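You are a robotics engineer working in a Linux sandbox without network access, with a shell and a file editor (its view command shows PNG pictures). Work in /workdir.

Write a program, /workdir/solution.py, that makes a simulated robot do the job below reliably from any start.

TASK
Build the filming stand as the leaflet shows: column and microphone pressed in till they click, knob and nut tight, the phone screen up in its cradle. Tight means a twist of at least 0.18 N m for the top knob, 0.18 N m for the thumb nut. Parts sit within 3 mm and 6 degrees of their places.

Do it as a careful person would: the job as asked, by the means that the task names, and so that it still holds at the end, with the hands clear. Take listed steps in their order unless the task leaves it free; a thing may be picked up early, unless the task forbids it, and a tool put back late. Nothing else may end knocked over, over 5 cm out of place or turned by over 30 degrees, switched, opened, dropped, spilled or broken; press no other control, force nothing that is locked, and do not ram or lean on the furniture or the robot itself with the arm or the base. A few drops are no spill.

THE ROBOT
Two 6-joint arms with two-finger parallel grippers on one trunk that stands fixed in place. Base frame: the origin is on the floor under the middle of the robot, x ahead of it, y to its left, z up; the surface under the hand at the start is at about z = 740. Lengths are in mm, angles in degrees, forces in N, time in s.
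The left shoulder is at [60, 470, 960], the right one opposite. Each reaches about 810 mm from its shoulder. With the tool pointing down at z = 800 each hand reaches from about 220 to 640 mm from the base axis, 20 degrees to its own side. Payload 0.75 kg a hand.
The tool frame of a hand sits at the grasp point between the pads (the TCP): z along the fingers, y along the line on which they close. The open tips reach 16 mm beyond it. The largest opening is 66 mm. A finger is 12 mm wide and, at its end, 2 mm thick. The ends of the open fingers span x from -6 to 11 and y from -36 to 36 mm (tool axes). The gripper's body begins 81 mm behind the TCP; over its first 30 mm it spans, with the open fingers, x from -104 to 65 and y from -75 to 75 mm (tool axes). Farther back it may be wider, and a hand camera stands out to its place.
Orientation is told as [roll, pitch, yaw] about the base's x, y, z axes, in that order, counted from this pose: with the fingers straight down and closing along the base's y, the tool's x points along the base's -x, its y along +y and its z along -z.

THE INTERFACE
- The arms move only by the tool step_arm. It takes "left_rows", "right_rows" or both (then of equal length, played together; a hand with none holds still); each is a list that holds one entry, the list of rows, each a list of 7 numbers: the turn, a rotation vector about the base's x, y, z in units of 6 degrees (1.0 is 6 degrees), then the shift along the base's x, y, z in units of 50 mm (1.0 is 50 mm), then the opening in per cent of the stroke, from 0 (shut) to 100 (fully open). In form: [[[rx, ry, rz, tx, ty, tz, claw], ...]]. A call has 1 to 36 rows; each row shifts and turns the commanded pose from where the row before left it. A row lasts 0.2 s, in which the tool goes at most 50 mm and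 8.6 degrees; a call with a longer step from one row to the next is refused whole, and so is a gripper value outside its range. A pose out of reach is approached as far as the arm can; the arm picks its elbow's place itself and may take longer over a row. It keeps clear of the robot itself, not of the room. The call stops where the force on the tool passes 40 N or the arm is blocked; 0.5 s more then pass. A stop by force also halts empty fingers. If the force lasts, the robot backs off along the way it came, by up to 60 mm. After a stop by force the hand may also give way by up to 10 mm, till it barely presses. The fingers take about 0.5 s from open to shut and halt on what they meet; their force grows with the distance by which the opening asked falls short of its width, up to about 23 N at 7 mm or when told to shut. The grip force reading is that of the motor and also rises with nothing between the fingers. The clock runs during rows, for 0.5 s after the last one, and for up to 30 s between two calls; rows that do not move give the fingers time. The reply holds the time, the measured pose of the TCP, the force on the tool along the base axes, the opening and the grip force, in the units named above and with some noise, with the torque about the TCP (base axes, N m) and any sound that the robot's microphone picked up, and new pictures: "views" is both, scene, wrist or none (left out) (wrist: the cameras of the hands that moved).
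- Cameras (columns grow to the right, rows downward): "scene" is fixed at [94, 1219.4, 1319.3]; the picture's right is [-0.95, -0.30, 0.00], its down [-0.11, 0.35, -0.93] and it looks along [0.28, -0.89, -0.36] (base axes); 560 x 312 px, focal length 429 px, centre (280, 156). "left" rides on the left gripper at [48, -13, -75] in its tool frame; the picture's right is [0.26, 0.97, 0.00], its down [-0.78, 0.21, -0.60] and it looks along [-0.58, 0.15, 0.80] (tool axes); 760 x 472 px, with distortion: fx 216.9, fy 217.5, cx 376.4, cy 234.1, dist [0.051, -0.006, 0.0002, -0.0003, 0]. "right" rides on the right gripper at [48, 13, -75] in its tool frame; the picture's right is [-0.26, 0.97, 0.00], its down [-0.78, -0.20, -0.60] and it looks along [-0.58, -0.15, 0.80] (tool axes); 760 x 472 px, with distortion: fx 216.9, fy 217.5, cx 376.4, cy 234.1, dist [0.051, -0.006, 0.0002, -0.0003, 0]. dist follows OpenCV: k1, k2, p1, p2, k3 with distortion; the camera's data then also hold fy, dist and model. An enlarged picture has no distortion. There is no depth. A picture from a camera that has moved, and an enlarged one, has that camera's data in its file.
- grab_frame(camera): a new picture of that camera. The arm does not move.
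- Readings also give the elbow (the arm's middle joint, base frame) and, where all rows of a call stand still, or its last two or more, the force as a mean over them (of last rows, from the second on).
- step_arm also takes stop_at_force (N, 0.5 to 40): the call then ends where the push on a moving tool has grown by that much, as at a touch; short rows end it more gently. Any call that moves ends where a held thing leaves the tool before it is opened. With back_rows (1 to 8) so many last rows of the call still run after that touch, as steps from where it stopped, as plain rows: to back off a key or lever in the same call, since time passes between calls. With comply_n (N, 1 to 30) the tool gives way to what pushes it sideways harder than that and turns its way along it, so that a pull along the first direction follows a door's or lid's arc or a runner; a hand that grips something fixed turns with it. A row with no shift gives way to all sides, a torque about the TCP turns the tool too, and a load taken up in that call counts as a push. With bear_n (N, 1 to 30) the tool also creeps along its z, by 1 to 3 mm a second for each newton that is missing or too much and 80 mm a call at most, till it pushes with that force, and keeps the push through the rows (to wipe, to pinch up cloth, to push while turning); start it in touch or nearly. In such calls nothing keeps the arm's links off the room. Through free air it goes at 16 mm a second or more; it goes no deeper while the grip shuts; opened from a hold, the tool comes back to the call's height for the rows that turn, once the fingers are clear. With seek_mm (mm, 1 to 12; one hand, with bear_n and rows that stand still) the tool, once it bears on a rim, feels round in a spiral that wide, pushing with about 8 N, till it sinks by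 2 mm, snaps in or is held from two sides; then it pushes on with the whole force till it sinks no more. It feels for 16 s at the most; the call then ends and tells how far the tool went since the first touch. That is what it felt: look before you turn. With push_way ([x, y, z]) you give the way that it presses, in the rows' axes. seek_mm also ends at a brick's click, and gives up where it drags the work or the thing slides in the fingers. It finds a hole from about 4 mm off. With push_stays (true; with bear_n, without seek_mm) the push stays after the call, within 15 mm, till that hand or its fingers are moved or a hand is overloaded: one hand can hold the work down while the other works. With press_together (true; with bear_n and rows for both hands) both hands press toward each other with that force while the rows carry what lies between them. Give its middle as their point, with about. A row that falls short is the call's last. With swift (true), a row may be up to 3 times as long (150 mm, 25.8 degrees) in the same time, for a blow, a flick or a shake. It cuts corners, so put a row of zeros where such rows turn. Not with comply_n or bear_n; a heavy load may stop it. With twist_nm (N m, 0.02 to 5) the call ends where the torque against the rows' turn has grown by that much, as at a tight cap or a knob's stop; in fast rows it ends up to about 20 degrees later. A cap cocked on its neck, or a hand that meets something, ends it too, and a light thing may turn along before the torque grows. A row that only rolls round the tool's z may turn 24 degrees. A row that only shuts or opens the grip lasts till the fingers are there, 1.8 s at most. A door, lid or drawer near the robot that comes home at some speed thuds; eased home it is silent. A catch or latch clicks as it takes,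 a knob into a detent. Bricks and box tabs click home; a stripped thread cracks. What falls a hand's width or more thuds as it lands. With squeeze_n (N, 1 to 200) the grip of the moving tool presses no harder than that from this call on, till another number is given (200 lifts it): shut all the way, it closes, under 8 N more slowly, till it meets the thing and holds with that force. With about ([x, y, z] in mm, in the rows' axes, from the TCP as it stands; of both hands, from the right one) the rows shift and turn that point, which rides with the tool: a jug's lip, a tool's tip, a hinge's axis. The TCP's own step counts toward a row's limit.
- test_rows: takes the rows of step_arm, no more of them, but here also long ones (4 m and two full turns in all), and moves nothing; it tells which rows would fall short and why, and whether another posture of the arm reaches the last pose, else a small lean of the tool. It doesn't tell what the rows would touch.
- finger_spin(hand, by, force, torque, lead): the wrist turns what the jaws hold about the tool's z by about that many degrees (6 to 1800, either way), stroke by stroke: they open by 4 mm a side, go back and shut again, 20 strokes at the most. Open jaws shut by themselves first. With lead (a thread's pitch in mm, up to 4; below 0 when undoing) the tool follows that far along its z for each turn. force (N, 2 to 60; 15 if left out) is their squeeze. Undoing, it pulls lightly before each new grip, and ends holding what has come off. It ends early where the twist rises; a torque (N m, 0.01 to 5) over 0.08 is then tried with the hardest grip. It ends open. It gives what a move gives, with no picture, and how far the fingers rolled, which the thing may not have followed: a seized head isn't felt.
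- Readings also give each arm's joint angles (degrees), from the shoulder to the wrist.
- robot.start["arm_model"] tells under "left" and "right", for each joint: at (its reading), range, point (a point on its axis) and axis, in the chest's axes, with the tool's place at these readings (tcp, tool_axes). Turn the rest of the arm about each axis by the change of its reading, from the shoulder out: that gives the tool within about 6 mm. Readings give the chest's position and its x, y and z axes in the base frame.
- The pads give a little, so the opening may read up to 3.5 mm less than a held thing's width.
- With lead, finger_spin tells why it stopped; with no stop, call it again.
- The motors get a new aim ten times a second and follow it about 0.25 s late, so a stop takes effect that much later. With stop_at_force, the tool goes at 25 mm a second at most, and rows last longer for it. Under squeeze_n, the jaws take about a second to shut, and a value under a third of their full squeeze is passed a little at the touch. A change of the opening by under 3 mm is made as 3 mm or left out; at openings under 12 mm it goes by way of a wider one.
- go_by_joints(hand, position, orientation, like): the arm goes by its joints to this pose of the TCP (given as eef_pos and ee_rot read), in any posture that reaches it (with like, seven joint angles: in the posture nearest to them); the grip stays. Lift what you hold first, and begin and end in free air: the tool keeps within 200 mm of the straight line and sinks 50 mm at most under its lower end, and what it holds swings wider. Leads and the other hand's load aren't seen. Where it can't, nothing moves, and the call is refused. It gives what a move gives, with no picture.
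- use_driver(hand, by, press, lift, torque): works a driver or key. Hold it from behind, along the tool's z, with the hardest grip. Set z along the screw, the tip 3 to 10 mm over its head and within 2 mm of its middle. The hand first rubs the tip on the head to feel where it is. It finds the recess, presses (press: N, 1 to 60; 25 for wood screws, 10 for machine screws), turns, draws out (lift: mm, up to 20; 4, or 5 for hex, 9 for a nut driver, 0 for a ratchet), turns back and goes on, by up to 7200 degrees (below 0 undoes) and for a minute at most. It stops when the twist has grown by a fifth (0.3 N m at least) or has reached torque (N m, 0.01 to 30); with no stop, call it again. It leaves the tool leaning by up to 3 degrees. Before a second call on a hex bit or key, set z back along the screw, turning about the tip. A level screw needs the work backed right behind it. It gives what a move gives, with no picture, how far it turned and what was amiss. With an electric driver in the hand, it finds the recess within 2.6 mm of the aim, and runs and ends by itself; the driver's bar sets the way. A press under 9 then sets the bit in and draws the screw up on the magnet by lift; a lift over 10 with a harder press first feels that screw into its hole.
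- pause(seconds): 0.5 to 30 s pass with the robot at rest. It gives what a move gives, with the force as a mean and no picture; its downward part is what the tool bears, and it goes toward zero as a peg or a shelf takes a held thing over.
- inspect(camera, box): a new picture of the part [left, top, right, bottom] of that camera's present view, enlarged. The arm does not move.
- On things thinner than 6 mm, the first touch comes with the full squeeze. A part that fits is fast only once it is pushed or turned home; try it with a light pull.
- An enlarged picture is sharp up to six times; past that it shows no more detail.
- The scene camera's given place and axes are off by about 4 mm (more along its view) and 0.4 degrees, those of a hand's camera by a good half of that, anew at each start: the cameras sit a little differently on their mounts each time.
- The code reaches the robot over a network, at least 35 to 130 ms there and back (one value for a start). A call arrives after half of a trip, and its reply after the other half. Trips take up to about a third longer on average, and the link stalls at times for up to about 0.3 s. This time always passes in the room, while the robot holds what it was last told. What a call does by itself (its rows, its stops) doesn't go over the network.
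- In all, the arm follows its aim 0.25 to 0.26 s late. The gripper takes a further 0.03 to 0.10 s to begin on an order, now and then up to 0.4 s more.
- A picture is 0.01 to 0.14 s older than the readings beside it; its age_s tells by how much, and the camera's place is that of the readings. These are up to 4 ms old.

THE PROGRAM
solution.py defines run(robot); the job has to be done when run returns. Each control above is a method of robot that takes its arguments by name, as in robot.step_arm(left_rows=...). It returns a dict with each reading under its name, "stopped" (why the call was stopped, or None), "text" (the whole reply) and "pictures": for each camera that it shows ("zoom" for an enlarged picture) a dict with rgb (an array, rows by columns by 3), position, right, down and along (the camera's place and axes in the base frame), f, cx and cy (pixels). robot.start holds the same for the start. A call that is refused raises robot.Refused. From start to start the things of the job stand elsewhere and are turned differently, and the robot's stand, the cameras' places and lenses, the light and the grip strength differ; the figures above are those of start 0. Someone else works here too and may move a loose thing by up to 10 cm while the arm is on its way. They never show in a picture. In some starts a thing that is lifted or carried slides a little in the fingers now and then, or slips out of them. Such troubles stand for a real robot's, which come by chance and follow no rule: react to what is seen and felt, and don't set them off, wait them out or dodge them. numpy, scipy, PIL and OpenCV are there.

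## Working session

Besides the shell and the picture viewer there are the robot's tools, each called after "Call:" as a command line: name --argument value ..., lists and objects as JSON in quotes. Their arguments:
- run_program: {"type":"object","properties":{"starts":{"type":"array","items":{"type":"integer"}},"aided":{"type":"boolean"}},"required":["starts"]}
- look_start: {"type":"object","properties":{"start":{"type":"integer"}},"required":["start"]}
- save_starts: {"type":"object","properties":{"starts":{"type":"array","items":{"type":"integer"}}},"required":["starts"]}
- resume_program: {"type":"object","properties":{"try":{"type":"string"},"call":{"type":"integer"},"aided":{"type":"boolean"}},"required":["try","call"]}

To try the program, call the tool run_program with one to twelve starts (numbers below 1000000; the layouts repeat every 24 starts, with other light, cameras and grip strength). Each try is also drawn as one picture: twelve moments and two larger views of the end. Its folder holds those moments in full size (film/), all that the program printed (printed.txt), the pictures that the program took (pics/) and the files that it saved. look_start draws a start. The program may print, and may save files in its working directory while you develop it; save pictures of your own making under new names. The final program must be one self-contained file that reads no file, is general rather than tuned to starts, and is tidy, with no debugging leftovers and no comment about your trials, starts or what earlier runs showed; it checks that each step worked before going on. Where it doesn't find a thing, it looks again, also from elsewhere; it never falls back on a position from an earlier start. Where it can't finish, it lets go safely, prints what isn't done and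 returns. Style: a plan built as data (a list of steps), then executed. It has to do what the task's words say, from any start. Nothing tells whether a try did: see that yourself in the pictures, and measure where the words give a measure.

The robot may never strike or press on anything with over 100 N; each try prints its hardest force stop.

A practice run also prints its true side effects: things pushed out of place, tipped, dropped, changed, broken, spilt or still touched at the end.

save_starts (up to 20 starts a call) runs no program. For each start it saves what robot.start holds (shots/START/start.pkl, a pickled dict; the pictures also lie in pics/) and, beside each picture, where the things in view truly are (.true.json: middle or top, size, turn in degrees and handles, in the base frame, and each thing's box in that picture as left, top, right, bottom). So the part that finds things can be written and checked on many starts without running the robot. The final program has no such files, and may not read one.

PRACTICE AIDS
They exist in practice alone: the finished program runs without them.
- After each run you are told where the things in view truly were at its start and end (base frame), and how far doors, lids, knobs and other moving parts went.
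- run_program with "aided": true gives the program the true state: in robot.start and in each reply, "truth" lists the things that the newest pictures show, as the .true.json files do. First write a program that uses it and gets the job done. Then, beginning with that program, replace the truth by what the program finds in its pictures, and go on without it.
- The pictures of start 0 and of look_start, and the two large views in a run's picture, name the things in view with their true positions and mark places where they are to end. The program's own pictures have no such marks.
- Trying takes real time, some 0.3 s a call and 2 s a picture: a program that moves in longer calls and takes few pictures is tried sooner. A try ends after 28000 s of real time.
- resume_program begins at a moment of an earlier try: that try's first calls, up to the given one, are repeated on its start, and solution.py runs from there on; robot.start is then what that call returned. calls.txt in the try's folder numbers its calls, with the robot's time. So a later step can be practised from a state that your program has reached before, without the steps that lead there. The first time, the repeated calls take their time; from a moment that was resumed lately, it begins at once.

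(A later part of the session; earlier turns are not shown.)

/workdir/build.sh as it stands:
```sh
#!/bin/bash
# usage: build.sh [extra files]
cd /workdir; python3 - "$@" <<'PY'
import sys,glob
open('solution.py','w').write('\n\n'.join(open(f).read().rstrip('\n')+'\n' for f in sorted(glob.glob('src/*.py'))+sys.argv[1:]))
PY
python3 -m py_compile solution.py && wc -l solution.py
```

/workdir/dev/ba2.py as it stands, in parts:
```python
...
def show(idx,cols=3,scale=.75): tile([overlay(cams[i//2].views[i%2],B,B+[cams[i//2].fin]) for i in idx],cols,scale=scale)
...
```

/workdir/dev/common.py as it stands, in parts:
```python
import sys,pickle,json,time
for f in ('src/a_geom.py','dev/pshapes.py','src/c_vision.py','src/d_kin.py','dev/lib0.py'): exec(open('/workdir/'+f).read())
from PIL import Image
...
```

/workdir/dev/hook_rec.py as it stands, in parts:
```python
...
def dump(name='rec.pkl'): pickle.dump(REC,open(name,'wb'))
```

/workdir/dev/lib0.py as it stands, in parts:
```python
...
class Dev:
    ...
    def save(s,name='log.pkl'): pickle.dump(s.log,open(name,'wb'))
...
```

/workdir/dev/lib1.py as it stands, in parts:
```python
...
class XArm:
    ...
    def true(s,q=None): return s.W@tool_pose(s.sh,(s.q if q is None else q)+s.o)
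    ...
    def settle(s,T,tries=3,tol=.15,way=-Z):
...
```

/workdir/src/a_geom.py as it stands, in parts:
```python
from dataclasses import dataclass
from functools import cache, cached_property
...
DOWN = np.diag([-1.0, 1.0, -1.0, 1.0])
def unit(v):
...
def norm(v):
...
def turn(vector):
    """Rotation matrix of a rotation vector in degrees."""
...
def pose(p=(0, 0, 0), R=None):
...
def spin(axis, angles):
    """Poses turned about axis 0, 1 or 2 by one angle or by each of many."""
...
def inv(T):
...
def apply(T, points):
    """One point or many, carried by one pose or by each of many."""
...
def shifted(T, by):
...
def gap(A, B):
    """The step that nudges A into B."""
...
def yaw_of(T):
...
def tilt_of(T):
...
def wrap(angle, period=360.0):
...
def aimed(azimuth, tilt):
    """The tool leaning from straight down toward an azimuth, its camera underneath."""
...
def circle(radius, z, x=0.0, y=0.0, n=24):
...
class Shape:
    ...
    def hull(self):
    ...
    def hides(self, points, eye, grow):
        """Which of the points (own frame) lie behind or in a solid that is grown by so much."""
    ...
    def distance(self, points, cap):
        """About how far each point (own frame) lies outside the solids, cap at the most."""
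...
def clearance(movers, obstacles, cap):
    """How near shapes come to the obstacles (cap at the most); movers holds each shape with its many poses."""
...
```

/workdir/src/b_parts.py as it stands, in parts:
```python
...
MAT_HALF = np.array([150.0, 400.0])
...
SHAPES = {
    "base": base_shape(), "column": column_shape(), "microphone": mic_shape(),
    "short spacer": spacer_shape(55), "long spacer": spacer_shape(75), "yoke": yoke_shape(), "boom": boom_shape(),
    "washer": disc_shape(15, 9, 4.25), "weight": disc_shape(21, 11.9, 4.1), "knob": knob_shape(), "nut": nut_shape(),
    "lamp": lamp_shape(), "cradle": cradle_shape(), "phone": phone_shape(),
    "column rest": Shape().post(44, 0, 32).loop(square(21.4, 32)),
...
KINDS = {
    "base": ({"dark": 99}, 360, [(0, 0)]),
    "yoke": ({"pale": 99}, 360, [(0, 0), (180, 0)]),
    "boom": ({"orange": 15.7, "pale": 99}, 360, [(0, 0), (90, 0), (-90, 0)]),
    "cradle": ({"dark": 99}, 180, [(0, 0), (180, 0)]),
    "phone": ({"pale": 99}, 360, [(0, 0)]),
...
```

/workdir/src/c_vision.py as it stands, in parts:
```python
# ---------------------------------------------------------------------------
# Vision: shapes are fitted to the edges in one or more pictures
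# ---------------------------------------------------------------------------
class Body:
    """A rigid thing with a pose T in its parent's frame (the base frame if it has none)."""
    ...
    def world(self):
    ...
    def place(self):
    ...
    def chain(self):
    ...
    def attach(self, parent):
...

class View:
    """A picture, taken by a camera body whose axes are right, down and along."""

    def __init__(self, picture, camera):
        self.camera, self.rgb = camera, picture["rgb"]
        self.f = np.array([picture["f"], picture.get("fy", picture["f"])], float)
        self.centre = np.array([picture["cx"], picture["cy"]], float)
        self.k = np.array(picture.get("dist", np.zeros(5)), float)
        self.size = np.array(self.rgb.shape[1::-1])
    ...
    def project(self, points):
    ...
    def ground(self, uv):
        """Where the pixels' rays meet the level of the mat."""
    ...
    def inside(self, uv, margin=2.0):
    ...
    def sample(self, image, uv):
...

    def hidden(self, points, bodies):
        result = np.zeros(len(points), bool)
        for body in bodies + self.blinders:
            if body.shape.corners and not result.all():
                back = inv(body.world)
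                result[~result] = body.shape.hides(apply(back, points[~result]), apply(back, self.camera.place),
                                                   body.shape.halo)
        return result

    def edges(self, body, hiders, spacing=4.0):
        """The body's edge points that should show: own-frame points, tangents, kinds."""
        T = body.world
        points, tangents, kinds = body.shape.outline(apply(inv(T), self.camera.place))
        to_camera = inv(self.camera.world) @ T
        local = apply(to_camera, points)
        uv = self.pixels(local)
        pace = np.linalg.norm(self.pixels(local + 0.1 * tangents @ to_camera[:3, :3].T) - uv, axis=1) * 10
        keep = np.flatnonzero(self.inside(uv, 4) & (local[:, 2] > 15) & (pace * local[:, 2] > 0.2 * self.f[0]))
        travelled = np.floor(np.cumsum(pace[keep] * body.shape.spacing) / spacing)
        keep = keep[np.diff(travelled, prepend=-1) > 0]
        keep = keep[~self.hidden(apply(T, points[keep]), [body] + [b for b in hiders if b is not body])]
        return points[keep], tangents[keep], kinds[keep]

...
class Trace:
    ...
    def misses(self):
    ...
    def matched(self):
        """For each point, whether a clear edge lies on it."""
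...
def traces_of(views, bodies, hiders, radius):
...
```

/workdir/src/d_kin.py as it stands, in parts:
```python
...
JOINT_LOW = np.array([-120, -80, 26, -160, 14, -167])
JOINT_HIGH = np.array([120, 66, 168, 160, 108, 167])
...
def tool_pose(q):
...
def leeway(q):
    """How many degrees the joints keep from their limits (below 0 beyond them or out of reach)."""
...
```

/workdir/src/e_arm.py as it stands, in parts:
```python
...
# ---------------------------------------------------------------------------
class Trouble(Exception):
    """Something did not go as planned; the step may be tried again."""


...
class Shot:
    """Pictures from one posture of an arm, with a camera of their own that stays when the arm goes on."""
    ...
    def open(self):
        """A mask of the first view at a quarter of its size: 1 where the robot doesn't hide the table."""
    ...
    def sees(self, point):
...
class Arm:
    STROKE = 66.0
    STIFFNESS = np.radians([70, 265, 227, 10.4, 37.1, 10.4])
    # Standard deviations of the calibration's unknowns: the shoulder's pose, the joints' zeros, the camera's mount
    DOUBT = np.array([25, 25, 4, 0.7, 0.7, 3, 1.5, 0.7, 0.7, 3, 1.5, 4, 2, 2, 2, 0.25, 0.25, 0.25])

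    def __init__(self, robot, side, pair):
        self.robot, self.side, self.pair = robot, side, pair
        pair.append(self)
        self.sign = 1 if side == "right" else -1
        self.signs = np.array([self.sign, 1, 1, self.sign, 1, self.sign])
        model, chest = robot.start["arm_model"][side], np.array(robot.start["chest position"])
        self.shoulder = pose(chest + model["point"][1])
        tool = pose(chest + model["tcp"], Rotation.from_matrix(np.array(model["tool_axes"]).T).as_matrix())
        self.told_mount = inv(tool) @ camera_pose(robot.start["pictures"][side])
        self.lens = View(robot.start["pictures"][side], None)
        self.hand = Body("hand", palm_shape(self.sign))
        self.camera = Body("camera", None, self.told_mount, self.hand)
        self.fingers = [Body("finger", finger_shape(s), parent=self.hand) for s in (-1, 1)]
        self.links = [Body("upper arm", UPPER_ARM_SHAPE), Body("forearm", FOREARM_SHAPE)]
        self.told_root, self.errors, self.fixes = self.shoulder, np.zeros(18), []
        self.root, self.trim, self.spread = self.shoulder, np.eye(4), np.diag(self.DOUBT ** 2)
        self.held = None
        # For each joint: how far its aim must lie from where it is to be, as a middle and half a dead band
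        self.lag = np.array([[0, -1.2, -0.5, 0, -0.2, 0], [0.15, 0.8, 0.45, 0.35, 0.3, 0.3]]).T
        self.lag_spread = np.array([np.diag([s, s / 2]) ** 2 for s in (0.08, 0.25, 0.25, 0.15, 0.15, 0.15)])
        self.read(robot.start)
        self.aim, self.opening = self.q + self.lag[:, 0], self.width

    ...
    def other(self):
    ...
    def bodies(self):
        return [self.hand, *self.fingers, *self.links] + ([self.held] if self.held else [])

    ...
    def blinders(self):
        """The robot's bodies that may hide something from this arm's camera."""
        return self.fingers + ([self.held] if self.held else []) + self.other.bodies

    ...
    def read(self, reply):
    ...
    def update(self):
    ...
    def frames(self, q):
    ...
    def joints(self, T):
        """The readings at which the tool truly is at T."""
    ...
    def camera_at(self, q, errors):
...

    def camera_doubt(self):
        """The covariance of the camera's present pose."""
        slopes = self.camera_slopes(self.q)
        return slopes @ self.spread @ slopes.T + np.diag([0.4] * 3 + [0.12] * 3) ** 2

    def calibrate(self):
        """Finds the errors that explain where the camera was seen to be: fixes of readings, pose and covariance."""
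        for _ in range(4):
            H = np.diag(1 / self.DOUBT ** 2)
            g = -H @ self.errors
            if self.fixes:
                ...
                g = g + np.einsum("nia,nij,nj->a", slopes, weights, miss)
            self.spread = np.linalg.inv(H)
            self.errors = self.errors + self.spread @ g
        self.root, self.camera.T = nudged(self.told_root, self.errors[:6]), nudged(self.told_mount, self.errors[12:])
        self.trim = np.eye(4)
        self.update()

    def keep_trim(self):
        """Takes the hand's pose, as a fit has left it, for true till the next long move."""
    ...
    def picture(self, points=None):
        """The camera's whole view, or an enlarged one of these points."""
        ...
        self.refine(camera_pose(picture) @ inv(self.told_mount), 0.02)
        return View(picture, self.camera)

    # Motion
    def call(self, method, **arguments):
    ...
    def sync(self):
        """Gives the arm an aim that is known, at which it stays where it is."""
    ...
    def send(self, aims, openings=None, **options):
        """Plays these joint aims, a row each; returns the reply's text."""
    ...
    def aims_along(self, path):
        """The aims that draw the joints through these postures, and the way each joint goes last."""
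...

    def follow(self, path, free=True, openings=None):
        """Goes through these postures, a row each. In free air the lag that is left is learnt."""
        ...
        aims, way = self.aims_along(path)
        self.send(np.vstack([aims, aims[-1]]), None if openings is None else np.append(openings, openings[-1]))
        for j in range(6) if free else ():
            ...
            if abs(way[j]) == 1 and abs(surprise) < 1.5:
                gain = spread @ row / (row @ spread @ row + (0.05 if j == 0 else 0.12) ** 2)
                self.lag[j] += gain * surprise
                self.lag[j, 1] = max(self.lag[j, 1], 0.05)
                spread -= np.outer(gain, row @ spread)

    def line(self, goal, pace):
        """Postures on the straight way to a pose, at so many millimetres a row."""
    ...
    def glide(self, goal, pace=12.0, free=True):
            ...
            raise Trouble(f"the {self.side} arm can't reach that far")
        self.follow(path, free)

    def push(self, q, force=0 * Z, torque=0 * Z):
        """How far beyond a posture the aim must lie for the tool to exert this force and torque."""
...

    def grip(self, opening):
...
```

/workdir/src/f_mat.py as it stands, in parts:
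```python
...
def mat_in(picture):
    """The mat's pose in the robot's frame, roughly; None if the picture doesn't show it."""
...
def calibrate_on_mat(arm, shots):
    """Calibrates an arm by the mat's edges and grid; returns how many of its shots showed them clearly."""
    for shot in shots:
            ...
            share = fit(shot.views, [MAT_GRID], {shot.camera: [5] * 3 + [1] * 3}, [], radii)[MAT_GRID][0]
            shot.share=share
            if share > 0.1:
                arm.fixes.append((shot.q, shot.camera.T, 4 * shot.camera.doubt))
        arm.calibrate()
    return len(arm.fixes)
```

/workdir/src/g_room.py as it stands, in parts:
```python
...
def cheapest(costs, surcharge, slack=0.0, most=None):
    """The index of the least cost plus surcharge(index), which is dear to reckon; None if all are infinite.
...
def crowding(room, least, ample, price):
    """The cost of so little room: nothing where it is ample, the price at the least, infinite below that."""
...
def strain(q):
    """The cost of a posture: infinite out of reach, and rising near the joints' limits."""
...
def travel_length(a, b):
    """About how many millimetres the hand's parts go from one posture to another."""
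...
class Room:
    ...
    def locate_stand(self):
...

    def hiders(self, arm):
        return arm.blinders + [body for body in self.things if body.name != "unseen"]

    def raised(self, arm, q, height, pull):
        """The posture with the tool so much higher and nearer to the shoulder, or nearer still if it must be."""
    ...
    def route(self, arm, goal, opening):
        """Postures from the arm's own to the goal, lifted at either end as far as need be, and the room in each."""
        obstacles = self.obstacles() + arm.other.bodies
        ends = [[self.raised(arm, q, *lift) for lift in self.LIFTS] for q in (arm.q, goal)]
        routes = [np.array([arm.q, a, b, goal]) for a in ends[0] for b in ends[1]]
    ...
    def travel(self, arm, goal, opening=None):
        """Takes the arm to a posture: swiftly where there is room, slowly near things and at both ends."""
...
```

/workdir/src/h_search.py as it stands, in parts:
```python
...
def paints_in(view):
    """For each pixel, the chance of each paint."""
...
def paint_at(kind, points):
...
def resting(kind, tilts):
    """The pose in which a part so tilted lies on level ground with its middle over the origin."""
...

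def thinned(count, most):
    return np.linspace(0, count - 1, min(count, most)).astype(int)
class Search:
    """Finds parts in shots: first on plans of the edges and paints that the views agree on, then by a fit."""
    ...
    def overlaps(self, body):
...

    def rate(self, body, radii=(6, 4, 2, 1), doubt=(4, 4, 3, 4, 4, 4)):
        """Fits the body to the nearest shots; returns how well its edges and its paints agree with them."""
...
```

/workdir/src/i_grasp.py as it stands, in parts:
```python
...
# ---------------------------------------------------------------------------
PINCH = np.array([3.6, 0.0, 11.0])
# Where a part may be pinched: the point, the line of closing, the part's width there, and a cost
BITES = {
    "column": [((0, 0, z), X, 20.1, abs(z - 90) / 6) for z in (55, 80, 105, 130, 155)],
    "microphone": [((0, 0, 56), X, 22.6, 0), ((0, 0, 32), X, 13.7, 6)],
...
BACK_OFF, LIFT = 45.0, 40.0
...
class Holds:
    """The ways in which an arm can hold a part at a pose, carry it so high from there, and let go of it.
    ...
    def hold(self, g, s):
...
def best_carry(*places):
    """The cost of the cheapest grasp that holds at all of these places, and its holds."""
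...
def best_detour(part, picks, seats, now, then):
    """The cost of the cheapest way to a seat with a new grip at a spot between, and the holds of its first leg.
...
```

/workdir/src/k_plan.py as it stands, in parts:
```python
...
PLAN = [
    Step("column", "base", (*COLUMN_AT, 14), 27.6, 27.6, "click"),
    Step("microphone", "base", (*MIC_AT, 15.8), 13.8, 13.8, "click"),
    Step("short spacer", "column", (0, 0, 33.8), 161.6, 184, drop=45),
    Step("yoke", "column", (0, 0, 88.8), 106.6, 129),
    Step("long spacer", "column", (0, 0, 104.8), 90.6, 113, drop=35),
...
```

```bash
cd /workdir; python3 - <<'EOF'
s=open('src/h_search.py').read()
old=s[s.index("    def rate(self"):]
new='''    def rate(self, body):
        """Fits the body to the nearest shots; returns its merit there."""
        middle = apply(body.world, body.shape.middle)
        shots = [shot for shot in self.shots if shot.sees(middle)]
        shots = sorted(shots, key=lambda shot: norm(shot.camera.place - middle))[:5]
        views = [next((v for v in shot.views[::-1] if v.inside(v.project(middle), 15)), shot.views[0]) for shot in shots]
        share, count = fit(views, [body], {body: (4, 4, 3, 4, 4, 4)}, self.known, (6, 4, 2, 1))[body]
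        return share * count / (count + 15) * min(1, paint_share(body, views, self.known) / 0.3)

    def find(self, kind):
        """The thing of this kind that shows best, or None."""
        usual, *others = [resting(kind, tilts) for tilts in KINDS[kind][2]]
        stands = [body.world @ pose(4 * Z) for body in self.known if body.name == kind + " rest"]
        rated = []

        def best_of(poses, count):
            bodies = [body for body in (Body(kind, SHAPES[kind], T) for T in poses) if not self.overlaps(body)]
            rated.extend((self.rate(body), body) for body in bodies[:count])
            return max(rated, key=lambda entry: entry[0], default=(0, None))

        for rests in ([usual] + [shifted(usual, 11.4 * Z)] * (kind == "phone"), others):
            guesses = sorted((guess for T in rests for guess in self.guesses(kind, T, 12)), key=lambda guess: -guess[0])
            merit, body = best_of(stands + [T for _, T in guesses], 4 + len(stands))
            if body and merit < 0.7:
                merit, body = best_of(leaning(body), 9)
            if merit > 0.55:
                break
        return body if merit > 0.4 else None
'''
s=s.replace(old,new)
s=s.replace('''def thinned(''','''def leaning(body):
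    """Poses in which the body would lean over the mat's edge, if it lies on that."""
    middle = apply(body.world, body.shape.middle)
    beyond = np.abs(middle[:2]) - MAT_HALF
    if abs(beyond.max()) > body.shape.radius + 3 or body.shape.radius > 50:
        return []
    outward = np.sign(middle) * (X, Y)[beyond.argmax()]
    return [pose(middle - Z, turn(np.cross(Z, outward) * angle)) @ pose(-middle) @ body.world for angle in (12, 25, 40)]


def paint_share(body, views, hiders):
    """How well the body's paints agree with the views."""
    skin, agreement = apply(body.world, body.shape.skin), [[0.0]]
    for view in views:
        shown = view.inside(view.project(skin)) & ~view.hidden(skin, [body] + hiders)
        if shown.any():
            chances = view.sample(paints_in(view), view.project(skin[shown])[None])[0]
            agreement.append(chances[np.arange(len(chances)), paint_at(body.name, body.shape.skin[shown])])
    return float(np.concatenate(agreement).mean())


def thinned(''')
open('src/h_search.py','w').write(s)

s=open('src/c_vision.py').read()
old=s[s.index("    def hidden(self"):s.index("    def edges(self")]
s=s.replace(old,'''    def hidden(self, points, bodies):
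        return hidden_from(self.camera.place, points, bodies + self.blinders)

''')
s=s.replace('''class View:''','''def hidden_from(eye, points, bodies):
    result = np.zeros(len(points), bool)
    for body in bodies:
        if body.shape.corners and not result.all():
            back = inv(body.world)
            result[~result] = body.shape.hides(apply(back, points[~result]), apply(back, eye), body.shape.halo)
    return result


class View:''')
open('src/c_vision.py','w').write(s)

s=open('src/f_mat.py').read()
s=s.replace("            shot.share=share\n","").replace('''        arm.calibrate()
    return len(arm.fixes)''','''        arm.calibrate()
    return sum(norm(gap(arm.camera_at(q, arm.errors), T)[:3]) < 2 for q, T, _ in arm.fixes)''').replace("returns how many of its shots showed them clearly","returns how many of its shots agree with the result")
open('src/f_mat.py','w').write(s)

s=open('src/e_arm.py').read()
s=s.replace('''        return [self.hand, *self.fingers, *self.links] + ([self.held] if self.held else [])''','''        return [self.hand, *self.fingers, *self.links]''')
s=s.replace('''        return self.fingers + ([self.held] if self.held else []) + self.other.bodies''','''        return self.fingers + self.other.bodies''')
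s=s.replace('''        return View(picture, self.camera)
''','''        view = View(picture, self.camera)
        view.blinders = self.blinders
        return view
''')
old=s[s.index("    def camera_doubt"):s.index("    def calibrate")]
s=s.replace(old,"")
s=s.replace('''        self.root, self.trim, self.spread = self.shoulder, np.eye(4), np.diag(self.DOUBT ** 2)''','''        self.root, self.trim = self.shoulder, np.eye(4)''')
s=s.replace('''            self.spread = np.linalg.inv(H)
            self.errors = self.errors + self.spread @ g
''','''            self.errors = self.errors + np.linalg.solve(H, g)
''')
s=s.replace("(0.05 if j == 0 else 0.12) ** 2","self.SCATTER[j] ** 2")
s=s.replace('''    STIFFNESS = np''','''    SCATTER = (0.04, 0.06, 0.07, 0.12, 0.09, 0.12)
    STIFFNESS = np''')
s=s.replace('''    def push(self''','''    def settle(self, goal, tolerance, tries, way=Z):
        """Comes to a pose afresh from that way till the tool lies within the tolerance across it; returns the miss."""
        q = self.joints(goal)
        run_up = self.joints(shifted(goal, 5 * way)) - q
        run_up = np.where(run_up < 0, -1, 1) * np.maximum(np.abs(run_up), (0.12, 0.15, 0.15, 0.3, 0.3, 0.3))
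        if leeway(np.array([q, q + run_up])).min() < -4:
            raise Trouble(f"the {self.side} arm can't reach that far")
        for _ in range(tries):
            self.follow(q + np.outer((1, 1, 0.5, 0), run_up))
            miss = apply(self.hand.T, PINCH) - apply(goal, PINCH)
            if norm(np.cross(miss, way)) < tolerance and abs(miss @ way) < 0.8:
                break
        return miss

    def push(self''')
s=s.replace('''class Trouble(Exception):''','''PINCH = np.array([3.6, 0.0, 11.0])


class Trouble(Exception):''')
s=s.replace('''        self.follow(path, free)
''','''        return self.follow(path, free)
''').replace('''        self.send(np.vstack([aims, aims[-1]]), None if openings is None else np.append(openings, openings[-1]))''','''        text = self.send(np.vstack([aims, aims[-1]]))''').replace("def follow(self, path, free=True, openings=None):","def follow(self, path, free=True):")
s=s.replace('''                spread -= np.outer(gain, row @ spread)
''','''                spread -= np.outer(gain, row @ spread)
        return text
''')
open('src/e_arm.py','w').write(s)
s=open('src/i_grasp.py').read()
s=s.replace("PINCH = np.array([3.6, 0.0, 11.0])\n","")
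open('src/i_grasp.py','w').write(s)

s=open('src/g_room.py').read()
old=s[s.index("    def hiders"):s.index("    def raised")]
s=s.replace(old,"")
s=s.replace("obstacles = self.obstacles() + arm.other.bodies\n","obstacles = self.obstacles() + arm.other.bodies + [arm.other.held] * bool(arm.other.held)\n")
s+='''
    def vantage(self, arm, points, hiders, keep_off=(), across=None, ranges=(170, 230, 300, 380)):
        """A posture in which the arm's camera sees the points well, from across that direction if one is given.

        keep_off: shapes with their poses, which the arm must leave room for."""
        middle, mount = points.mean(0), arm.camera.T
        turns = aimed(*np.meshgrid(np.arange(0, 360, 15), np.arange(-15, 76, 15))).reshape(-1, 4, 4)
        turns = np.vstack([turns, turns @ spin(2, 180)])
        marks = [apply(mount, unit((0, -rise, 1)) * distance) for rise in (0.3, 0.65) for distance in ranges]
        q = np.vstack([arm.q] + [arm.joints(shifted(turns, middle - apply(turns, mark))) for mark in marks])
        q = q[leeway(q) > 0]
        cameras = arm.frames(q)[-1] @ mount
        sights, local = middle - cameras[:, :3, 3], apply(inv(cameras), middle)
        distances, slant = np.linalg.norm(sights, axis=1), unit(sights)
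        costs = strain(q) + np.abs(distances - ranges[0]) / 7 + np.minimum(travel_length(q, arm.q) / 50, 12)
        costs += np.where(unit(local) @ unit((0, -0.45, 1)) > 0.93, 0, np.inf) + 10 * (np.abs(q - arm.q).max(1) > 0)
        if across is None:
            costs += 80 * (1 + slant[:, 2])
        else:
            costs += 50 * (unit(slant[:, :2]) @ across[:2]) ** 2 + 60 * (slant[:, 2] + 0.55) ** 2
        obstacles = self.obstacles() + arm.other.bodies
        others = [Body("", shape, T) for shape, poses in keep_off for T in poses]

        def surcharge(i):
            unseen = hidden_from(cameras[i, :3, 3], points, hiders + arm.other.bodies).mean()
            movers = arm.movers(q[i], Arm.STROKE)
            cost = 150 * unseen + crowding(clearance(movers, obstacles, 35), 15, 35, 30)[0]
            return cost + crowding(clearance(movers, others, 50), 25, 50, 30)[0] if np.isfinite(cost) else cost

        i = cheapest(costs, surcharge, 8, 500)
        return None if i is None else q[i]
'''
open('src/g_room.py','w').write(s)
EOF
cat > src/j_skills.py <<'EOF'
# ---------------------------------------------------------------------------
# Looking
# ---------------------------------------------------------------------------
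PARKED = np.array([-20.0, -20.0, 105.0, 0.0, 90.0, 0.0])
# Where the right hand looks over its half of the table from: x, y, azimuth and tilt (the left one's are mirrored)
LOOKOUTS = [(-120, -260, 0, 12), (-20, -400, 75, 15), (30, -300, 140, 0), (-40, -140, -70, 5), (-150, -150, 35, 25)]
HAND_DOUBT, SEAT_DOUBT = (1.5, 1.5, 1.5, 0.25, 0.25, 0.25), (0.3, 0.3, 0.5, 0.4, 0.4, 0.8)
BASE_DOUBT, GRIP_DOUBT = (1.5, 1.5, 0.1, 0.03, 0.03, 0.6), (2, 0.6, 2, 1.5, 3, 1.5)


class Scout:
    """Keeps the room's picture of the world true."""

    def __init__(self, robot, room):
        self.robot, self.room, self.seats = robot, room, {}

    def park(self, arm):
        if np.abs(arm.q - PARKED).max() > 3:
            self.room.travel(arm, PARKED, Arm.STROKE)

    def shoot(self, arm):
        whole = arm.picture()
        return Shot(arm, [whole, arm.picture(whole.ground(np.array([(190, 10), (570, 250)])))])

    def sweep(self, arm):
        """Shots of the arm's half of the table from all its lookouts."""
        shots = []
        for x, y, azimuth, tilt in LOOKOUTS:
            T = shifted(aimed(azimuth * arm.sign, tilt), (x, y * arm.sign, 280))
            inward = unit((arm.root[:3, 3] - T[:3, 3]) * (1, 1, 0))
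            q = arm.joints(shifted(T, np.outer(np.arange(0, 300, 10), inward)))
            q[:, 4:] = q[:, 4:].clip(JOINT_LOW[4:] + 5, JOINT_HIGH[4:] - 5)
            room = clearance(arm.movers(np.nan_to_num(q), Arm.STROKE), self.room.obstacles() + arm.other.bodies, 30)
            costs = strain(q) + np.arange(len(q)) + crowding(room, 15, 30, 5)
            if np.isfinite(costs.min()):
                with suppress(Trouble):
                    self.room.travel(arm, q[costs.argmin()], Arm.STROKE)
                    shots.append(self.shoot(arm))
        self.park(arm)
        return shots

    def survey(self):
        """Finds the mat, calibrates the arms on it and finds the parts."""
        room, mat = self.room, mat_in(self.robot.start["pictures"]["scene"])
        for arm in room.arms:
            arm.sync()
        if mat is None:
            raise Trouble("the mat is nowhere to be seen")
        for arm in room.arms:
            arm.told_root = inv(mat) @ arm.shoulder
            arm.calibrate()
        room.locate_stand()
        shots = []
        for arm in room.arms:
            for _ in range(3):
                own = self.sweep(arm)
                if calibrate_on_mat(arm, own) >= 3:
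                    break
            else:
                raise Trouble(f"the {arm.side} camera doesn't show the mat clearly")
            shots += own
        room.locate_stand()
        room.things = []
        self.stock_up(shots)
        room.built = [body for body in room.things if body.name == "base"]

    def stock_up(self, shots):
        """Seeks in these shots the things that are not known yet."""
        things = self.room.things
        search = Search(shots, things)
        for kind in KINDS:
            for _ in range(max(1, sum(step.part == kind for step in PLAN)) - sum(body.name == kind for body in things)):
                things += filter(None, [search.find(kind)])

    def look_at(self, arm, part):
        """Measures a standing part afresh; returns whether it is still about where it was."""
        view, before = arm.picture(apply(part.world, part.shape.hull * 1.15)), part.T
        share, count = fit([view], [part], {part: (3, 3, 1, 1, 1, 3)}, self.room.things, (5, 3, 1.5, 1))[part]
        self.last = share, count, gap(before, part.T)
        if share > 0.4 and count > 20:
            return True
        part.T = before
        return False

    def look_at_load(self, arm, radii=(4, 2, 1)):
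        part = arm.held
        view = arm.picture(apply(part.world, part.shape.hull * 1.1))
        return fit([view], [part], {part: GRIP_DOUBT}, self.room.things, radii)[part]

    def study(self, arms, host, mouth, span, radii=(3, 1.5, 0.8)):
        """Measures, by the cameras of these arms, how the held part lies to its host around the mouth."""
        room, base = self.room, self.room.built[0]
        held = [arm.held for arm in arms if arm.held]
        points = mouth + span * np.vstack([circle(1, -0.5, n=8), circle(1, 1, n=8)])
        views = [arm.picture(points) for arm in arms]
        free = {base: BASE_DOUBT, **{arm.hand: HAND_DOUBT for arm in arms}, **{part: GRIP_DOUBT for part in held}}
        near = [body for body in room.built if body.shape.distance(apply(inv(body.world), mouth[None]), 200)[0] < 2 * span]
        free.update({body: SEAT_DOUBT for body in set(host.chain() + near) - {base}})
        scores = fit(views, held + near, free, room.things, radii, self.seats)
        for arm in arms:
            arm.keep_trim()
        return scores


# ---------------------------------------------------------------------------
# Handling
# ---------------------------------------------------------------------------
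class Builder:
    def __init__(self, robot):
        arms = []
        for side in ("right", "left"):
            Arm(robot, side, arms)
        self.room = Room(arms)
        self.scout = Scout(robot, self.room)

    def host_of(self, step):
        return next(body for body in self.room.built if body.name == step.host)

    def choose(self, step):
        """The part for a step, the holds of its next leg and whether that leg ends in its seat."""
        room, seat, options = self.room, self.host_of(step).world @ pose(step.seat), []
        parts = [body for body in room.things if body.name == step.part and body not in room.built]
        seats = [Holds(room, arm, parts[0], seat, step.clear + 20, drop) for arm in room.arms for drop in {0, step.drop}]
        for part in parts:
            picks = [Holds(room, arm, part, part.world, LIFT) for arm in room.arms]
            options += [(*best_carry(a, b), part, True) for a in picks for b in seats if a.arm is b.arm]
            if min(option[0] for option in options) > 130:
                cost, holds = best_detour(part, picks, seats, room, room)
                options.append((cost + 40, holds, part, False))
        _, holds, part, final = min(options, key=lambda option: option[0])
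        if holds is None:
            raise Trouble(f"no hand can bring the {step.part} to its place")
        return part, holds, final

    def approach(self, hold, goal, opening=None):
        """Takes the tool of a hold to a pose, with the other arm out of its way."""
        arm, q = hold.arm, hold.arm.joints(goal)
        if leeway(q) < -4:
            raise Trouble(f"the {arm.side} arm can't reach that far")
        postures = np.vstack([hold.postures, np.linspace(arm.q, q, 6)])
        if clearance(arm.movers(postures, Arm.STROKE, arm.load), arm.other.bodies, 40).min() < 25:
            self.scout.park(arm.other)
        self.room.travel(arm, q, opening)

    def pick(self, part, hold):
        arm = hold.arm
        arm.trim = np.eye(4)
        self.approach(hold, shifted(part.world @ hold.grasp, BACK_OFF * hold.way), hold.opening)
        if not self.scout.look_at(arm, part):
            raise Trouble(f"the {part.name} is not where it was")
        goal = part.world @ hold.grasp
        arm.glide(shifted(goal, 22 * hold.way), 10)
        arm.glide(shifted(goal, 8 * hold.way), 6)
        arm.glide(shifted(goal, 0 * hold.way), 4)
        if norm(apply(arm.hand.T, PINCH) - apply(goal, PINCH)) > 1:
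            arm.settle(goal, 0.8, 2, hold.way)
        seen = apply(inv(arm.hand.T), goal[:3, 3])
        arm.grip(0)
        if abs(arm.width - hold.width) > 4:
            raise Trouble(f"the {part.name} is not between the fingers")
        part.parent, part.T, arm.held = arm.hand, shifted(inv(hold.grasp), seen * (1, 0, 1)), part
        arm.lag_spread[:, 0, 0] += 0.1 ** 2
        arm.glide(shifted(arm.hand.T, LIFT * Z), 8)
        return self.scout.look_at_load(arm)

    def let_go(self, hold):
        arm, part = hold.arm, hold.arm.held
        arm.aim = arm.q + arm.lag[:, 0]
        arm.send([arm.aim])
        part.attach(None)
        arm.held = None
        arm.grip(hold.opening)
        arm.lag_spread[:, 0, 0] += 0.1 ** 2
        arm.glide(shifted(arm.hand.T, BACK_OFF * hold.way), 8)
        arm.trim = np.eye(4)

    def set_down(self, hold):
        arm, part = hold.arm, hold.arm.held
        self.approach(hold, shifted(hold.part.T @ inv(part.T), LIFT * Z))
        self.scout.look_at_load(arm)
        goal = hold.part.T @ inv(part.T)
        arm.glide(shifted(goal, 8 * Z), 8)
        arm.glide(shifted(goal, -3 * Z), 3, free=False)
        self.let_go(hold)
        part.T = hold.part.T
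        self.scout.look_at(arm, part)

    def fit_in(self, step, hold):
        room, arm, part, host = self.room, hold.arm, hold.arm.held, self.host_of(step)
        period = KINDS[part.name][1]
        turned = yaw_of(inv(hold.part.T @ hold.grasp @ part.T) @ hold.part.T)
        seat = pose(step.seat, spin(2, -(turned - wrap(turned, period) if period else turned)))

        def tool_at(height):
            return host.world @ shifted(seat, height * Z) @ inv(part.T)

        def height():
            return (inv(host.world) @ part.world)[2, 3] - seat[2, 3]

        self.approach(hold, tool_at(step.clear + 20))
        span = 70 if step.part in ("cradle", "phone") else 42
        mouth = apply(host.world @ seat, (step.gate + step.clear) / 2 * Z)
        points = mouth + np.vstack([circle(span / 3, z, n=6) for z in (2, 12)])
        sight = unit(mouth - (tool_at(step.clear + 5) @ arm.camera.T)[:3, 3])
        q = room.vantage(arm.other, points, [b for b in room.standing if b is not host],
                         arm.movers(hold.postures, hold.opening), sight)
        if q is not None and np.abs(q - arm.other.q).max() > 0.5:
            arm.other.trim = np.eye(4)
            room.travel(arm.other, q, Arm.STROKE)
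        arms = room.arms if q is not None else [arm]
        self.scout.study(arms, host, mouth + 8 * Z, span, (5, 3, 1.5, 0.8))
        arm.glide(tool_at(step.clear + 5), 5)
        self.scout.study(arms, host, mouth, span)
        if step.clear > step.gate:
            arm.glide(tool_at(step.gate + 5), 5)
        for attempt in range(24):
            if attempt % 4 == 3:
                arm.glide(tool_at(step.gate + 4), 5)
                self.scout.study(arms, host, mouth, span, (2, 1, 0.6))
            offset = 0.16 * np.sqrt(attempt) * spin(2, 137.5 * attempt)[:3, 0]
            arm.settle(shifted(tool_at(step.gate + 1.5), offset), 0.25, 3)
            arm.glide(shifted(tool_at(step.gate - 4.5), offset), 3, free=False)
            self.tap = attempt, step.gate - height(), (inv(host.world @ seat) @ part.world)[:2, 3]
            note("tap", *self.tap)
            if height() < step.gate - 2:
                break
        else:
            raise Trouble(f"the {part.name} doesn't go in")
        level = step.gate - 4.5
        while level > hold.drop - 4:
            level = max(level - 20, hold.drop - 4)
            arm.glide(tool_at(level), 5, free=False)
            note("slide", level, height(), gap(host.world @ seat, part.world), arm.force)
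            if height() > level + 8:
                break
        if step.finish == "click":
            for force in (10, 16, 22, 28):
                q = arm.joints(tool_at(height()))
                aim = arm.aims_along([q + (arm.joints(tool_at(height() - 1)) - q)])[0][0] + arm.push(q, -force * Z)
                text = arm.send(np.linspace(arm.aim, aim, 4)[1:])
                note("press", force, height(), gap(host.world @ seat, part.world), arm.force)
                if "click" in text:
                    break
        self.let_go(hold)
        part.parent, part.T = host, seat
        self.scout.seats[part] = seat
        room.built.append(part)
        self.scout.study(arms, host, apply(part.world, 20 * Z), span)
        note("seated", gap(seat, part.T))

    def build(self, step):
        for _ in range(3):
            part, (first, last), final = self.choose(step)
            self.pick(part, first)
            if final:
                return self.fit_in(step, last)
            self.set_down(last)
EOF
sed -i 's/^from dataclasses/from contextlib import suppress\nfrom dataclasses/' src/a_geom.py
cat >> src/k_plan.py <<'EOF'


def run(robot):
    builder = Builder(robot)
    builder.scout.survey()
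    for step in PLAN:
        builder.build(step)
EOF
cat > dev/hook.py <<'EOF'

# ---- dev hooks
import pickle,time,traceback,os
from PIL import Image
np.set_printoptions(precision=2,suppress=True,linewidth=200)
LOG=open('log.txt','w',buffering=1); DEV=dict(calls=0,t=0,n=0,t0=time.time(),fits=[],views=[])
def note(*a):
    print('%4d %5.0f'%(DEV['calls'],DEV['t']),*['%.2f'%x if isinstance(x,(float,np.floating)) else x for x in a],file=LOG)
class Spy:
    def __init__(s,r): s._r=r; s.start=r.start; s.Refused=r.Refused
    def __getattr__(s,n):
        def f(**k):
            DEV['calls']+=1; r=getattr(s._r,n)(**k); DEV['t']=r.get('time_s',DEV['t'])
            if n not in('inspect','grab_frame'):
                t=[l for l in r['text'].split('\n') if l and not l.startswith(('left_','right_','chest','time_s'))]
                if t: note('  >',*t)
            return r
        return f
def overlay(view,bodies,hiders,gamma=.7):
    im=(255*(view.rgb/255.)**gamma).astype(np.uint8)
    for t in traces_of([view],bodies,hiders,1):
        for q,m in zip(t.misses()[1],t.matched()): cv2.circle(im,(int(q[0]*16),int(q[1]*16)),13,(0,255,0) if m else (255,0,0),-1,cv2.LINE_AA,4)
    return im[::-1,::-1] if view.camera.world[2,1]>0 else im
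def freeze(views,bodies,free,hiders,radii,priors):
    ids={}
    def enc(b):
        if b is None: return None
        if id(b) not in ids:
            ids[id(b)]=[len(ids),None]; ids[id(b)][1]=(b.name,b.T.copy(),enc(b.parent),None if b.shape is None else float(b.shape.hull[:,1].mean()) if b.shape.corners else 0)
        return ids[id(b)][0]
    d=dict(views=[(cv2.imencode('.png',v.rgb)[1],v.f,v.centre,v.k,enc(v.camera),[enc(b) for b in v.blinders]) for v in views],bodies=[enc(b) for b in bodies],free={enc(b):s for b,s in free.items()},hiders=[enc(b) for b in hiders],radii=radii,priors={enc(b):T for b,T in (priors or {}).items()})
    d['nodes']=dict(ids.values()); return d
_fit=fit
def fit(views,bodies,free,hiders,radii=(4,2,1),priors=None):
    import sys
    who=sys._getframe(1).f_code.co_name
    if who in('rate','calibrate_on_mat'): return _fit(views,bodies,free,hiders,radii,priors)
    before={b:b.T for b in free}; DEV['n']+=1; os.makedirs('fits',exist_ok=True)
    pickle.dump(freeze(views,bodies,free,hiders,radii,priors),open('fits/%03d.pkl'%DEV['n'],'wb'))
    r=_fit(views,bodies,free,hiders,radii,priors)
    note('fit%03d'%DEV['n'],who,' '.join('%s %.2f/%d'%(b.name[:6],*s) for b,s in r.items()),'|',' '.join('%s%s'%(b.name[:6],gap(T,b.T).round(1)) for b,T in before.items() if np.abs(gap(T,b.T)).max()>.25))
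    if views:
        ims=[overlay(v,bodies,hiders) for v in views]; h=min(i.shape[0] for i in ims)
        Image.fromarray(np.hstack([i[:h] for i in ims])).save('fits/%03d.jpg'%DEV['n'],quality=88)
    return r
def desc(h):
    T=h.arm.frames(h.postures[0])[-1]; return '%s%.0f%s%s az%.0f c%.0f'%(h.arm.side[0],180-tilt_of(T),'u' if T[2,0]<0 else '^','d' if h.drop else '',np.degrees(np.arctan2(T[1,2],T[0,2])),h.cost)
def spy(cls,name,show):
    f=getattr(cls,name)
    def g(*a,**k):
        r=f(*a,**k); note(name,*show(r,*a,**k)); return r
    setattr(cls,name,g)
spy(Builder,'choose',lambda r,s,step,*a,**k:('=====',step.part,r[0].place.round(),desc(r[1][0]),'|',desc(r[1][1]),apply(r[1][0].grasp,PINCH).round(),r[2]))
spy(Arm,'settle',lambda r,s,*a,**k:(r,))
spy(Arm,'grip',lambda r,s,o:(o,s.width))
spy(Scout,'stock_up',lambda r,s,shots:[' '.join('%s%s'%(b.name[:5],b.place.round().astype(int)) for b in s.room.things)])
_init=Trouble.__init__
def _tinit(s,*a): _init(s,*a); note('TROUBLE',*a)
Trouble.__init__=_tinit
_run=run
def run(robot):
    try: _run(Spy(robot))
    except Exception: traceback.print_exc(file=LOG); print(traceback.format_exc()[-300:])
    note('real',time.time()-DEV['t0'])
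EOF
echo 'PLAN_ALL=PLAN; LIMIT=7
def _run(robot):
    builder = Builder(robot)
    builder.scout.survey()
    for step in PLAN[:LIMIT]: builder.build(step)' > dev/lim.py
./build.sh dev/hook.py dev/lim.py
```

```text
1959 solution.py
```

Call:
run_program --starts '[4]'

```text
start 4: the program ran to its end; ended at 161 s after 84 calls; force stops 1, the hardest at 40 N; side effects: none; picture: runs/017_start4/film.png
truly, at the start (base frame, mm): short spacer middle [334.0, 139.0, 773.0], turned 156.0 degrees; long spacer middle [443.0, 343.0, 783.0], turned -41.0 degrees; lamp yoke middle [585.0, 303.0, 754.0], turned 57.0 degrees; spot lamp middle [584.0, -289.0, 769.0], turned 24.0 degrees; spot lamp middle [534.0, -433.0, 769.0], turned 117.0 degrees; camera boom middle [453.0, 205.0, 774.0], turned 0.0 degrees; thick washer middle [514.0, -342.0, 750.0], turned -3.0 degrees; counterweight middle [518.0, -203.0, 752.0], turned 8.0 degrees; counterweight middle [512.0, -290.0, 752.0], turned -93.0 degrees; phone cradle middle [331.0, 285.0, 753.0], turned 104.0 degrees; phone middle [375.0, -245.0, 762.0], turned -90.0 degrees; square column middle [598.0, -371.0, 758.0], turned -36.0 degrees; top knob middle [452.0, -377.0, 758.0], turned -141.0 degrees; thumb nut middle [448.0, -208.0, 754.0], turned -92.0 degrees; microphone middle [281.0, -398.0, 750.0], turned 18.0 degrees; stand base middle [450.0, -45.0, 767.0], turned -90.0 degrees
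truly, at the end (base frame, mm): short spacer middle [334.0, 139.0, 773.0], turned 156.0 degrees; long spacer middle [443.0, 343.0, 783.0], turned -41.0 degrees; lamp yoke middle [585.0, 303.0, 754.0], turned 57.0 degrees; spot lamp middle [584.0, -289.0, 769.0], turned 24.0 degrees; spot lamp middle [534.0, -433.0, 769.0], turned 118.0 degrees; camera boom middle [453.0, 205.0, 774.0], turned 0.0 degrees; counterweight middle [518.0, -203.0, 752.0], turned 8.0 degrees; phone cradle middle [331.0, 285.0, 753.0], turned 104.0 degrees; phone middle [375.0, -245.0, 762.0], turned -90.0 degrees; square column middle [505.0, -45.0, 869.0], turned -90.0 degrees; thumb nut middle [448.0, -208.0, 754.0], turned -92.0 degrees; microphone middle [281.0, -398.0, 750.0], turned 18.0 degrees; stand base middle [450.0, -45.0, 767.0], turned -90.0 degrees; blue parts board middle [465.0, -45.0, 759.0], turned -90.0 degrees; stand leaflet middle [772.0, -62.0, 873.0], turned -91.0 degrees
ne 925, in send
    raise Trouble(f"the {self.side} arm was stopped ({reply['stopped']})")
<run_path>.Trouble: the right arm was stopped (stopped in row 3 (right hand): the force on the tool passed its limit at 40 N (the readings are from after the stop); the commanded pose is now the measured one)
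```

```bash
cd /workdir; cat $(ls -d runs/* | tail -1)/log.txt | cut -c1-250
```

```text
   3     4   > right joints allow a turn about the tool's z of: [130.0, -210.0]
   6     8   > right joints allow a turn about the tool's z of: [250.0, -90.0]
   9    12   > right joints allow a turn about the tool's z of: [290.0, -50.0]
  12    19   > right joints allow a turn about the tool's z of: [60.0, -280.0]
  15    24   > right joints allow a turn about the tool's z of: [150.0, -190.0]
  18    28   > right joints allow a turn about the tool's z of: [170.0, -170.0]
  19    34   > left joints allow a turn about the tool's z of: [220.0, -130.0]
  22    38   > left joints allow a turn about the tool's z of: [100.0, -240.0]
  25    42   > left joints allow a turn about the tool's z of: [60.0, -290.0]
  28    49   > left joints allow a turn about the tool's z of: [290.0, -50.0]
  31    54   > left joints allow a turn about the tool's z of: [200.0, -150.0]
  34    57   > left joints allow a turn about the tool's z of: [170.0, -170.0]
  34    57 stock_up base[-15   0   0] yoke[ 96 364   0] boom[-12 270   0] cradl[-134  330    0] phone[ -90 -200   12] colum[ 100 -165    0] colum[ 222 -389    8] lamp[  70 -388    1] lamp[ 120 -244    1] long [-22 388   0] short[-131  184    1] micro
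  34    57 choose ===== column [ 222. -389.    8.] r8^ az-32 c0 | r80u az90 c0 [ 0.  0. 80.] True
  35    89   > right joints allow a turn about the tool's z of: [300.0, -40.0]
  36    89 fit001 look_at column 0.98/376 | column[ 0.  -0.2  1.7 -0.4 -0.3 -0.1]
  37    90   > right joints allow a turn about the tool's z of: [300.0, -40.0]
  38    91   > right joints allow a turn about the tool's z of: [300.0, -40.0]
  39    93   > right joints allow a turn about the tool's z of: [300.0, -40.0]
  40    94   > right joints allow a turn about the tool's z of: [300.0, -40.0]
  41    96   > right joints allow a turn about the tool's z of: [300.0, -40.0]
  41    96 settle [ 1.71  1.02 -0.61]
  42    97   > right joints allow a turn about the tool's z of: [300.0, -40.0]
  42    97 grip 0 19.20
  43    99   > right joints allow a turn about the tool's z of: [300.0, -40.0]
  44    99 fit002 look_at_load column 0.95/306 | column[ 0.2  0.4 -0.1 -1.1  0.6 -0.6]
  45   105   > right joints allow a turn about the tool's z of: [300.0, -40.0]
  46   112   > left joints allow a turn about the tool's z of: [80.0, -270.0]
  48   112 fit003 study column 0.94/444 base 0.87/719 | hand[ 0.6 -0.7 -1.1  0.  -0.2 -0.3] hand[-0.4  0.6 -0.2  0.2  0.   0.3] column[-0.1  0.   0.1  0.3  0.1  0.1]
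  49   114   > right joints allow a turn about the tool's z of: [300.0, -40.0]
  51   114 fit004 study column 0.95/516 base 0.91/698 | hand[-0.2  0.2  0.4  0.1 -0.  -0.1]
  52   116   > right joints allow a turn about the tool's z of: [300.0, -40.0]
  53   118   > right joints allow a turn about the tool's z of: [300.0, -40.0]
  54   120   > right joints allow a turn about the tool's z of: [300.0, -40.0]
  54   120 settle [0.06 0.3  0.27]
  55   121   > right joints allow a turn about the tool's z of: [300.0, -40.0]
  55   121 tap 0 0.29 [ 0.41 -0.17]
  56   123   > right joints allow a turn about the tool's z of: [300.0, -40.0]
  57   124   > right joints allow a turn about the tool's z of: [300.0, -40.0]
  58   126   > right joints allow a turn about the tool's z of: [300.0, -40.0]
  58   126 settle [-0.27 -0.19 -0.61]
  59   127   > right joints allow a turn about the tool's z of: [300.0, -40.0]
  59   127 tap 1 -0.27 [ 0.86 -0.89]
  60   129   > right joints allow a turn about the tool's z of: [300.0, -40.0]
  61   130   > right joints allow a turn about the tool's z of: [300.0, -40.0]
  62   132   > right joints allow a turn about the tool's z of: [300.0, -40.0]
  62   132 settle [ 1.47 -0.38  0.26]
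  63   133   > right joints allow a turn about the tool's z of: [300.0, -40.0]
  63   133 tap 2 0.38 [ 0.33 -0.3 ]
  64   134   > right joints allow a turn about the tool's z of: [300.0, -40.0]
  66   134 fit005 study column 0.94/530 base 0.91/694 | column[ 0.   0.3 -0.1 -0.1  0.1  0.2]
  67   136   > right joints allow a turn about the tool's z of: [300.0, -40.0]
  68   138   > right joints allow a turn about the tool's z of: [300.0, -40.0]
  69   139   > right joints allow a turn about the tool's z of: [300.0, -40.0]
  69   139 settle [-0.13 -0.5  -1.51]
  70   141   > right joints allow a turn about the tool's z of: [300.0, -40.0]
  70   141 tap 3 -0.14 [ 1.27 -0.77]
  71   142   > right joints allow a turn about the tool's z of: [300.0, -40.0]
  72   144   > right joints allow a turn about the tool's z of: [300.0, -40.0]
  73   145   > right joints allow a turn about the tool's z of: [300.0, -40.0]
  73   145 settle [0.74 0.32 0.55]
  74   147   > right joints allow a turn about the tool's z of: [300.0, -40.0]
  74   147 tap 4 0.03 [ 1.46 -0.86]
  75   148   > right joints allow a turn about the tool's z of: [300.0, -40.0]
  76   150   > right joints allow a turn about the tool's z of: [300.0, -40.0]
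  77   152   > right joints allow a turn about the tool's z of: [300.0, -40.0]
  77   152 settle [ 0.06 -0.88  0.4 ]
  78   153   > right joints allow a turn about the tool's z of: [300.0, -40.0]
  78   153 tap 5 3.78 [0.56 0.37]
  79   155   > right joints allow a turn about the tool's z of: [310.0, -40.0]
  79   155 slide 3.10 4.66 [-0.12  0.58  4.66 -0.12 -0.16  0.09] [-4.  -1.4  0.9]
  80   156   > right joints allow a turn about the tool's z of: [310.0, -40.0]
  80   156 slide -4 2.85 [0.1  1.1  2.85 0.49 0.35 0.18] [-6.4 -4.2  5. ]
  81   157   > right joints allow a turn about the tool's z of: [310.0, -40.0]
  81   157 press 10 2.80 [ 1.41 -5.41  2.81 -3.47 -2.4   1.93] [ 6.6  6.4 10.7]
  82   158   > right joints allow a turn about the tool's z of: [310.0, -40.0] heard: snap
  82   158 press 16 -12.09 [  1.52 -16.16 -12.06  -5.84  -2.19   2.22] [ 9.5  9.2 17.6]
  83   160   > right joints allow a turn about the tool's z of: [310.0, -40.0] stops so far: 1, the hardest at 40 N stopped in row 3 (right hand): the force on the tool passed its limit at 40 N (the readings are from after the stop); the commanded po
  84   161   > stops so far: 1, the hardest at 40 N
  84   161 TROUBLE the right arm was stopped (stopped in row 3 (right hand): the force on the tool passed its limit at 40 N (the readings are from after the stop); the commanded pose is now the measured one)
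Traceback (most recent call last):
  File "solution.py", line 1950, in run
    try: _run(Spy(robot))
         ~~~~^^^^^^^^^^^^
  File "solution.py", line 1959, in _run
    for step in PLAN[:LIMIT]: builder.build(step)
                              ~~~~~~~~~~~~~^^^^^^
  File "solution.py", line 1844, in build
    return self.fit_in(step, last)
           ~~~~~~~~~~~^^^^^^^^^^^^
  File "solution.py", line 1828, in fit_in
    text = arm.send(np.linspace(arm.aim, aim, 4)[1:])
  File "solution.py", line 925, in send
    raise Trouble(f"the {self.side} arm was stopped ({reply['stopped']})")
<run_path>.Trouble: the right arm was stopped (stopped in row 3 (right hand): the force on the tool passed its limit at 40 N (the readings are from after the stop); the commanded pose is now the measured one)
  84   161 real 174.48
```

```bash
cd /workdir; sed -i "s/not l.startswith(('left_','right_','chest','time_s'))\]/not l.startswith(('left_','right_','chest','time_s','left joints','right joints','stops so far'))]/" dev/hook.py
cat > dev/x4.py <<'EOF'
def _run(robot):
    arms=[]; a=Arm(robot,'right',arms); Arm(robot,'left',arms); a.sync(); rng=np.random.default_rng(0); out={}
    def gbj(aim):
        T=a.shoulder@tool_pose(aim); ang=Rotation.from_matrix((T@DOWN)[:3,:3]).as_euler('xyz',degrees=True)
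        a.call('go_by_joints',hand='right',position=T[:3,3].tolist(),orientation=ang.tolist(),like=np.insert(aim*a.signs,2,0).tolist()); a.aim=aim
    for name,T in (('level',shifted(aimed(90,80),(480,-110,900))),('45',shifted(aimed(40,45),(480,-110,900)))):
        q0=a.joints(T); a.follow(np.linspace(a.q,q0,18)[1:]); a.settle(T,.01,3); note(name,a.q,a.lag.T)
        for m in ('slow','fast','vfast','joints'):
            E=[]; t=DEV['t']
            for i in range(7):
                g=shifted(T,rng.normal(0,.3,3)); q=a.joints(g); H={'slow':5,'fast':6,'vfast':14,'joints':5}[m]
                ru=a.joints(shifted(g,H*Z))-q; sg=np.where(ru<0,-1,1); ru=sg*np.maximum(np.abs(ru),(0.12,0.15,0.15,0.3,0.3,0.3))
                up=q+ru+a.lag[:,0]+sg*a.lag[:,1]; dn=q+a.lag[:,0]-sg*a.lag[:,1]
                if m=='slow': a.send([up,up,dn+ru/2,dn,dn])
                elif m=='joints': a.send([up,up]); gbj(dn)
                else: a.send([up,up,dn,dn])
                e1=apply(a.hand.T,PINCH)-apply(g,PINCH); dq=a.q-q
                a.call('pause',seconds=1); E.append(np.r_[e1,apply(a.hand.T,PINCH)-apply(g,PINCH)-e1,dq])
            E=np.array(E); note(m,'mean',E.mean(0),'\n       sd',E.std(0),(DEV['t']-t)/7)
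EOF
./build.sh dev/hook.py dev/x4.py
```

```text
1973 solution.py
```

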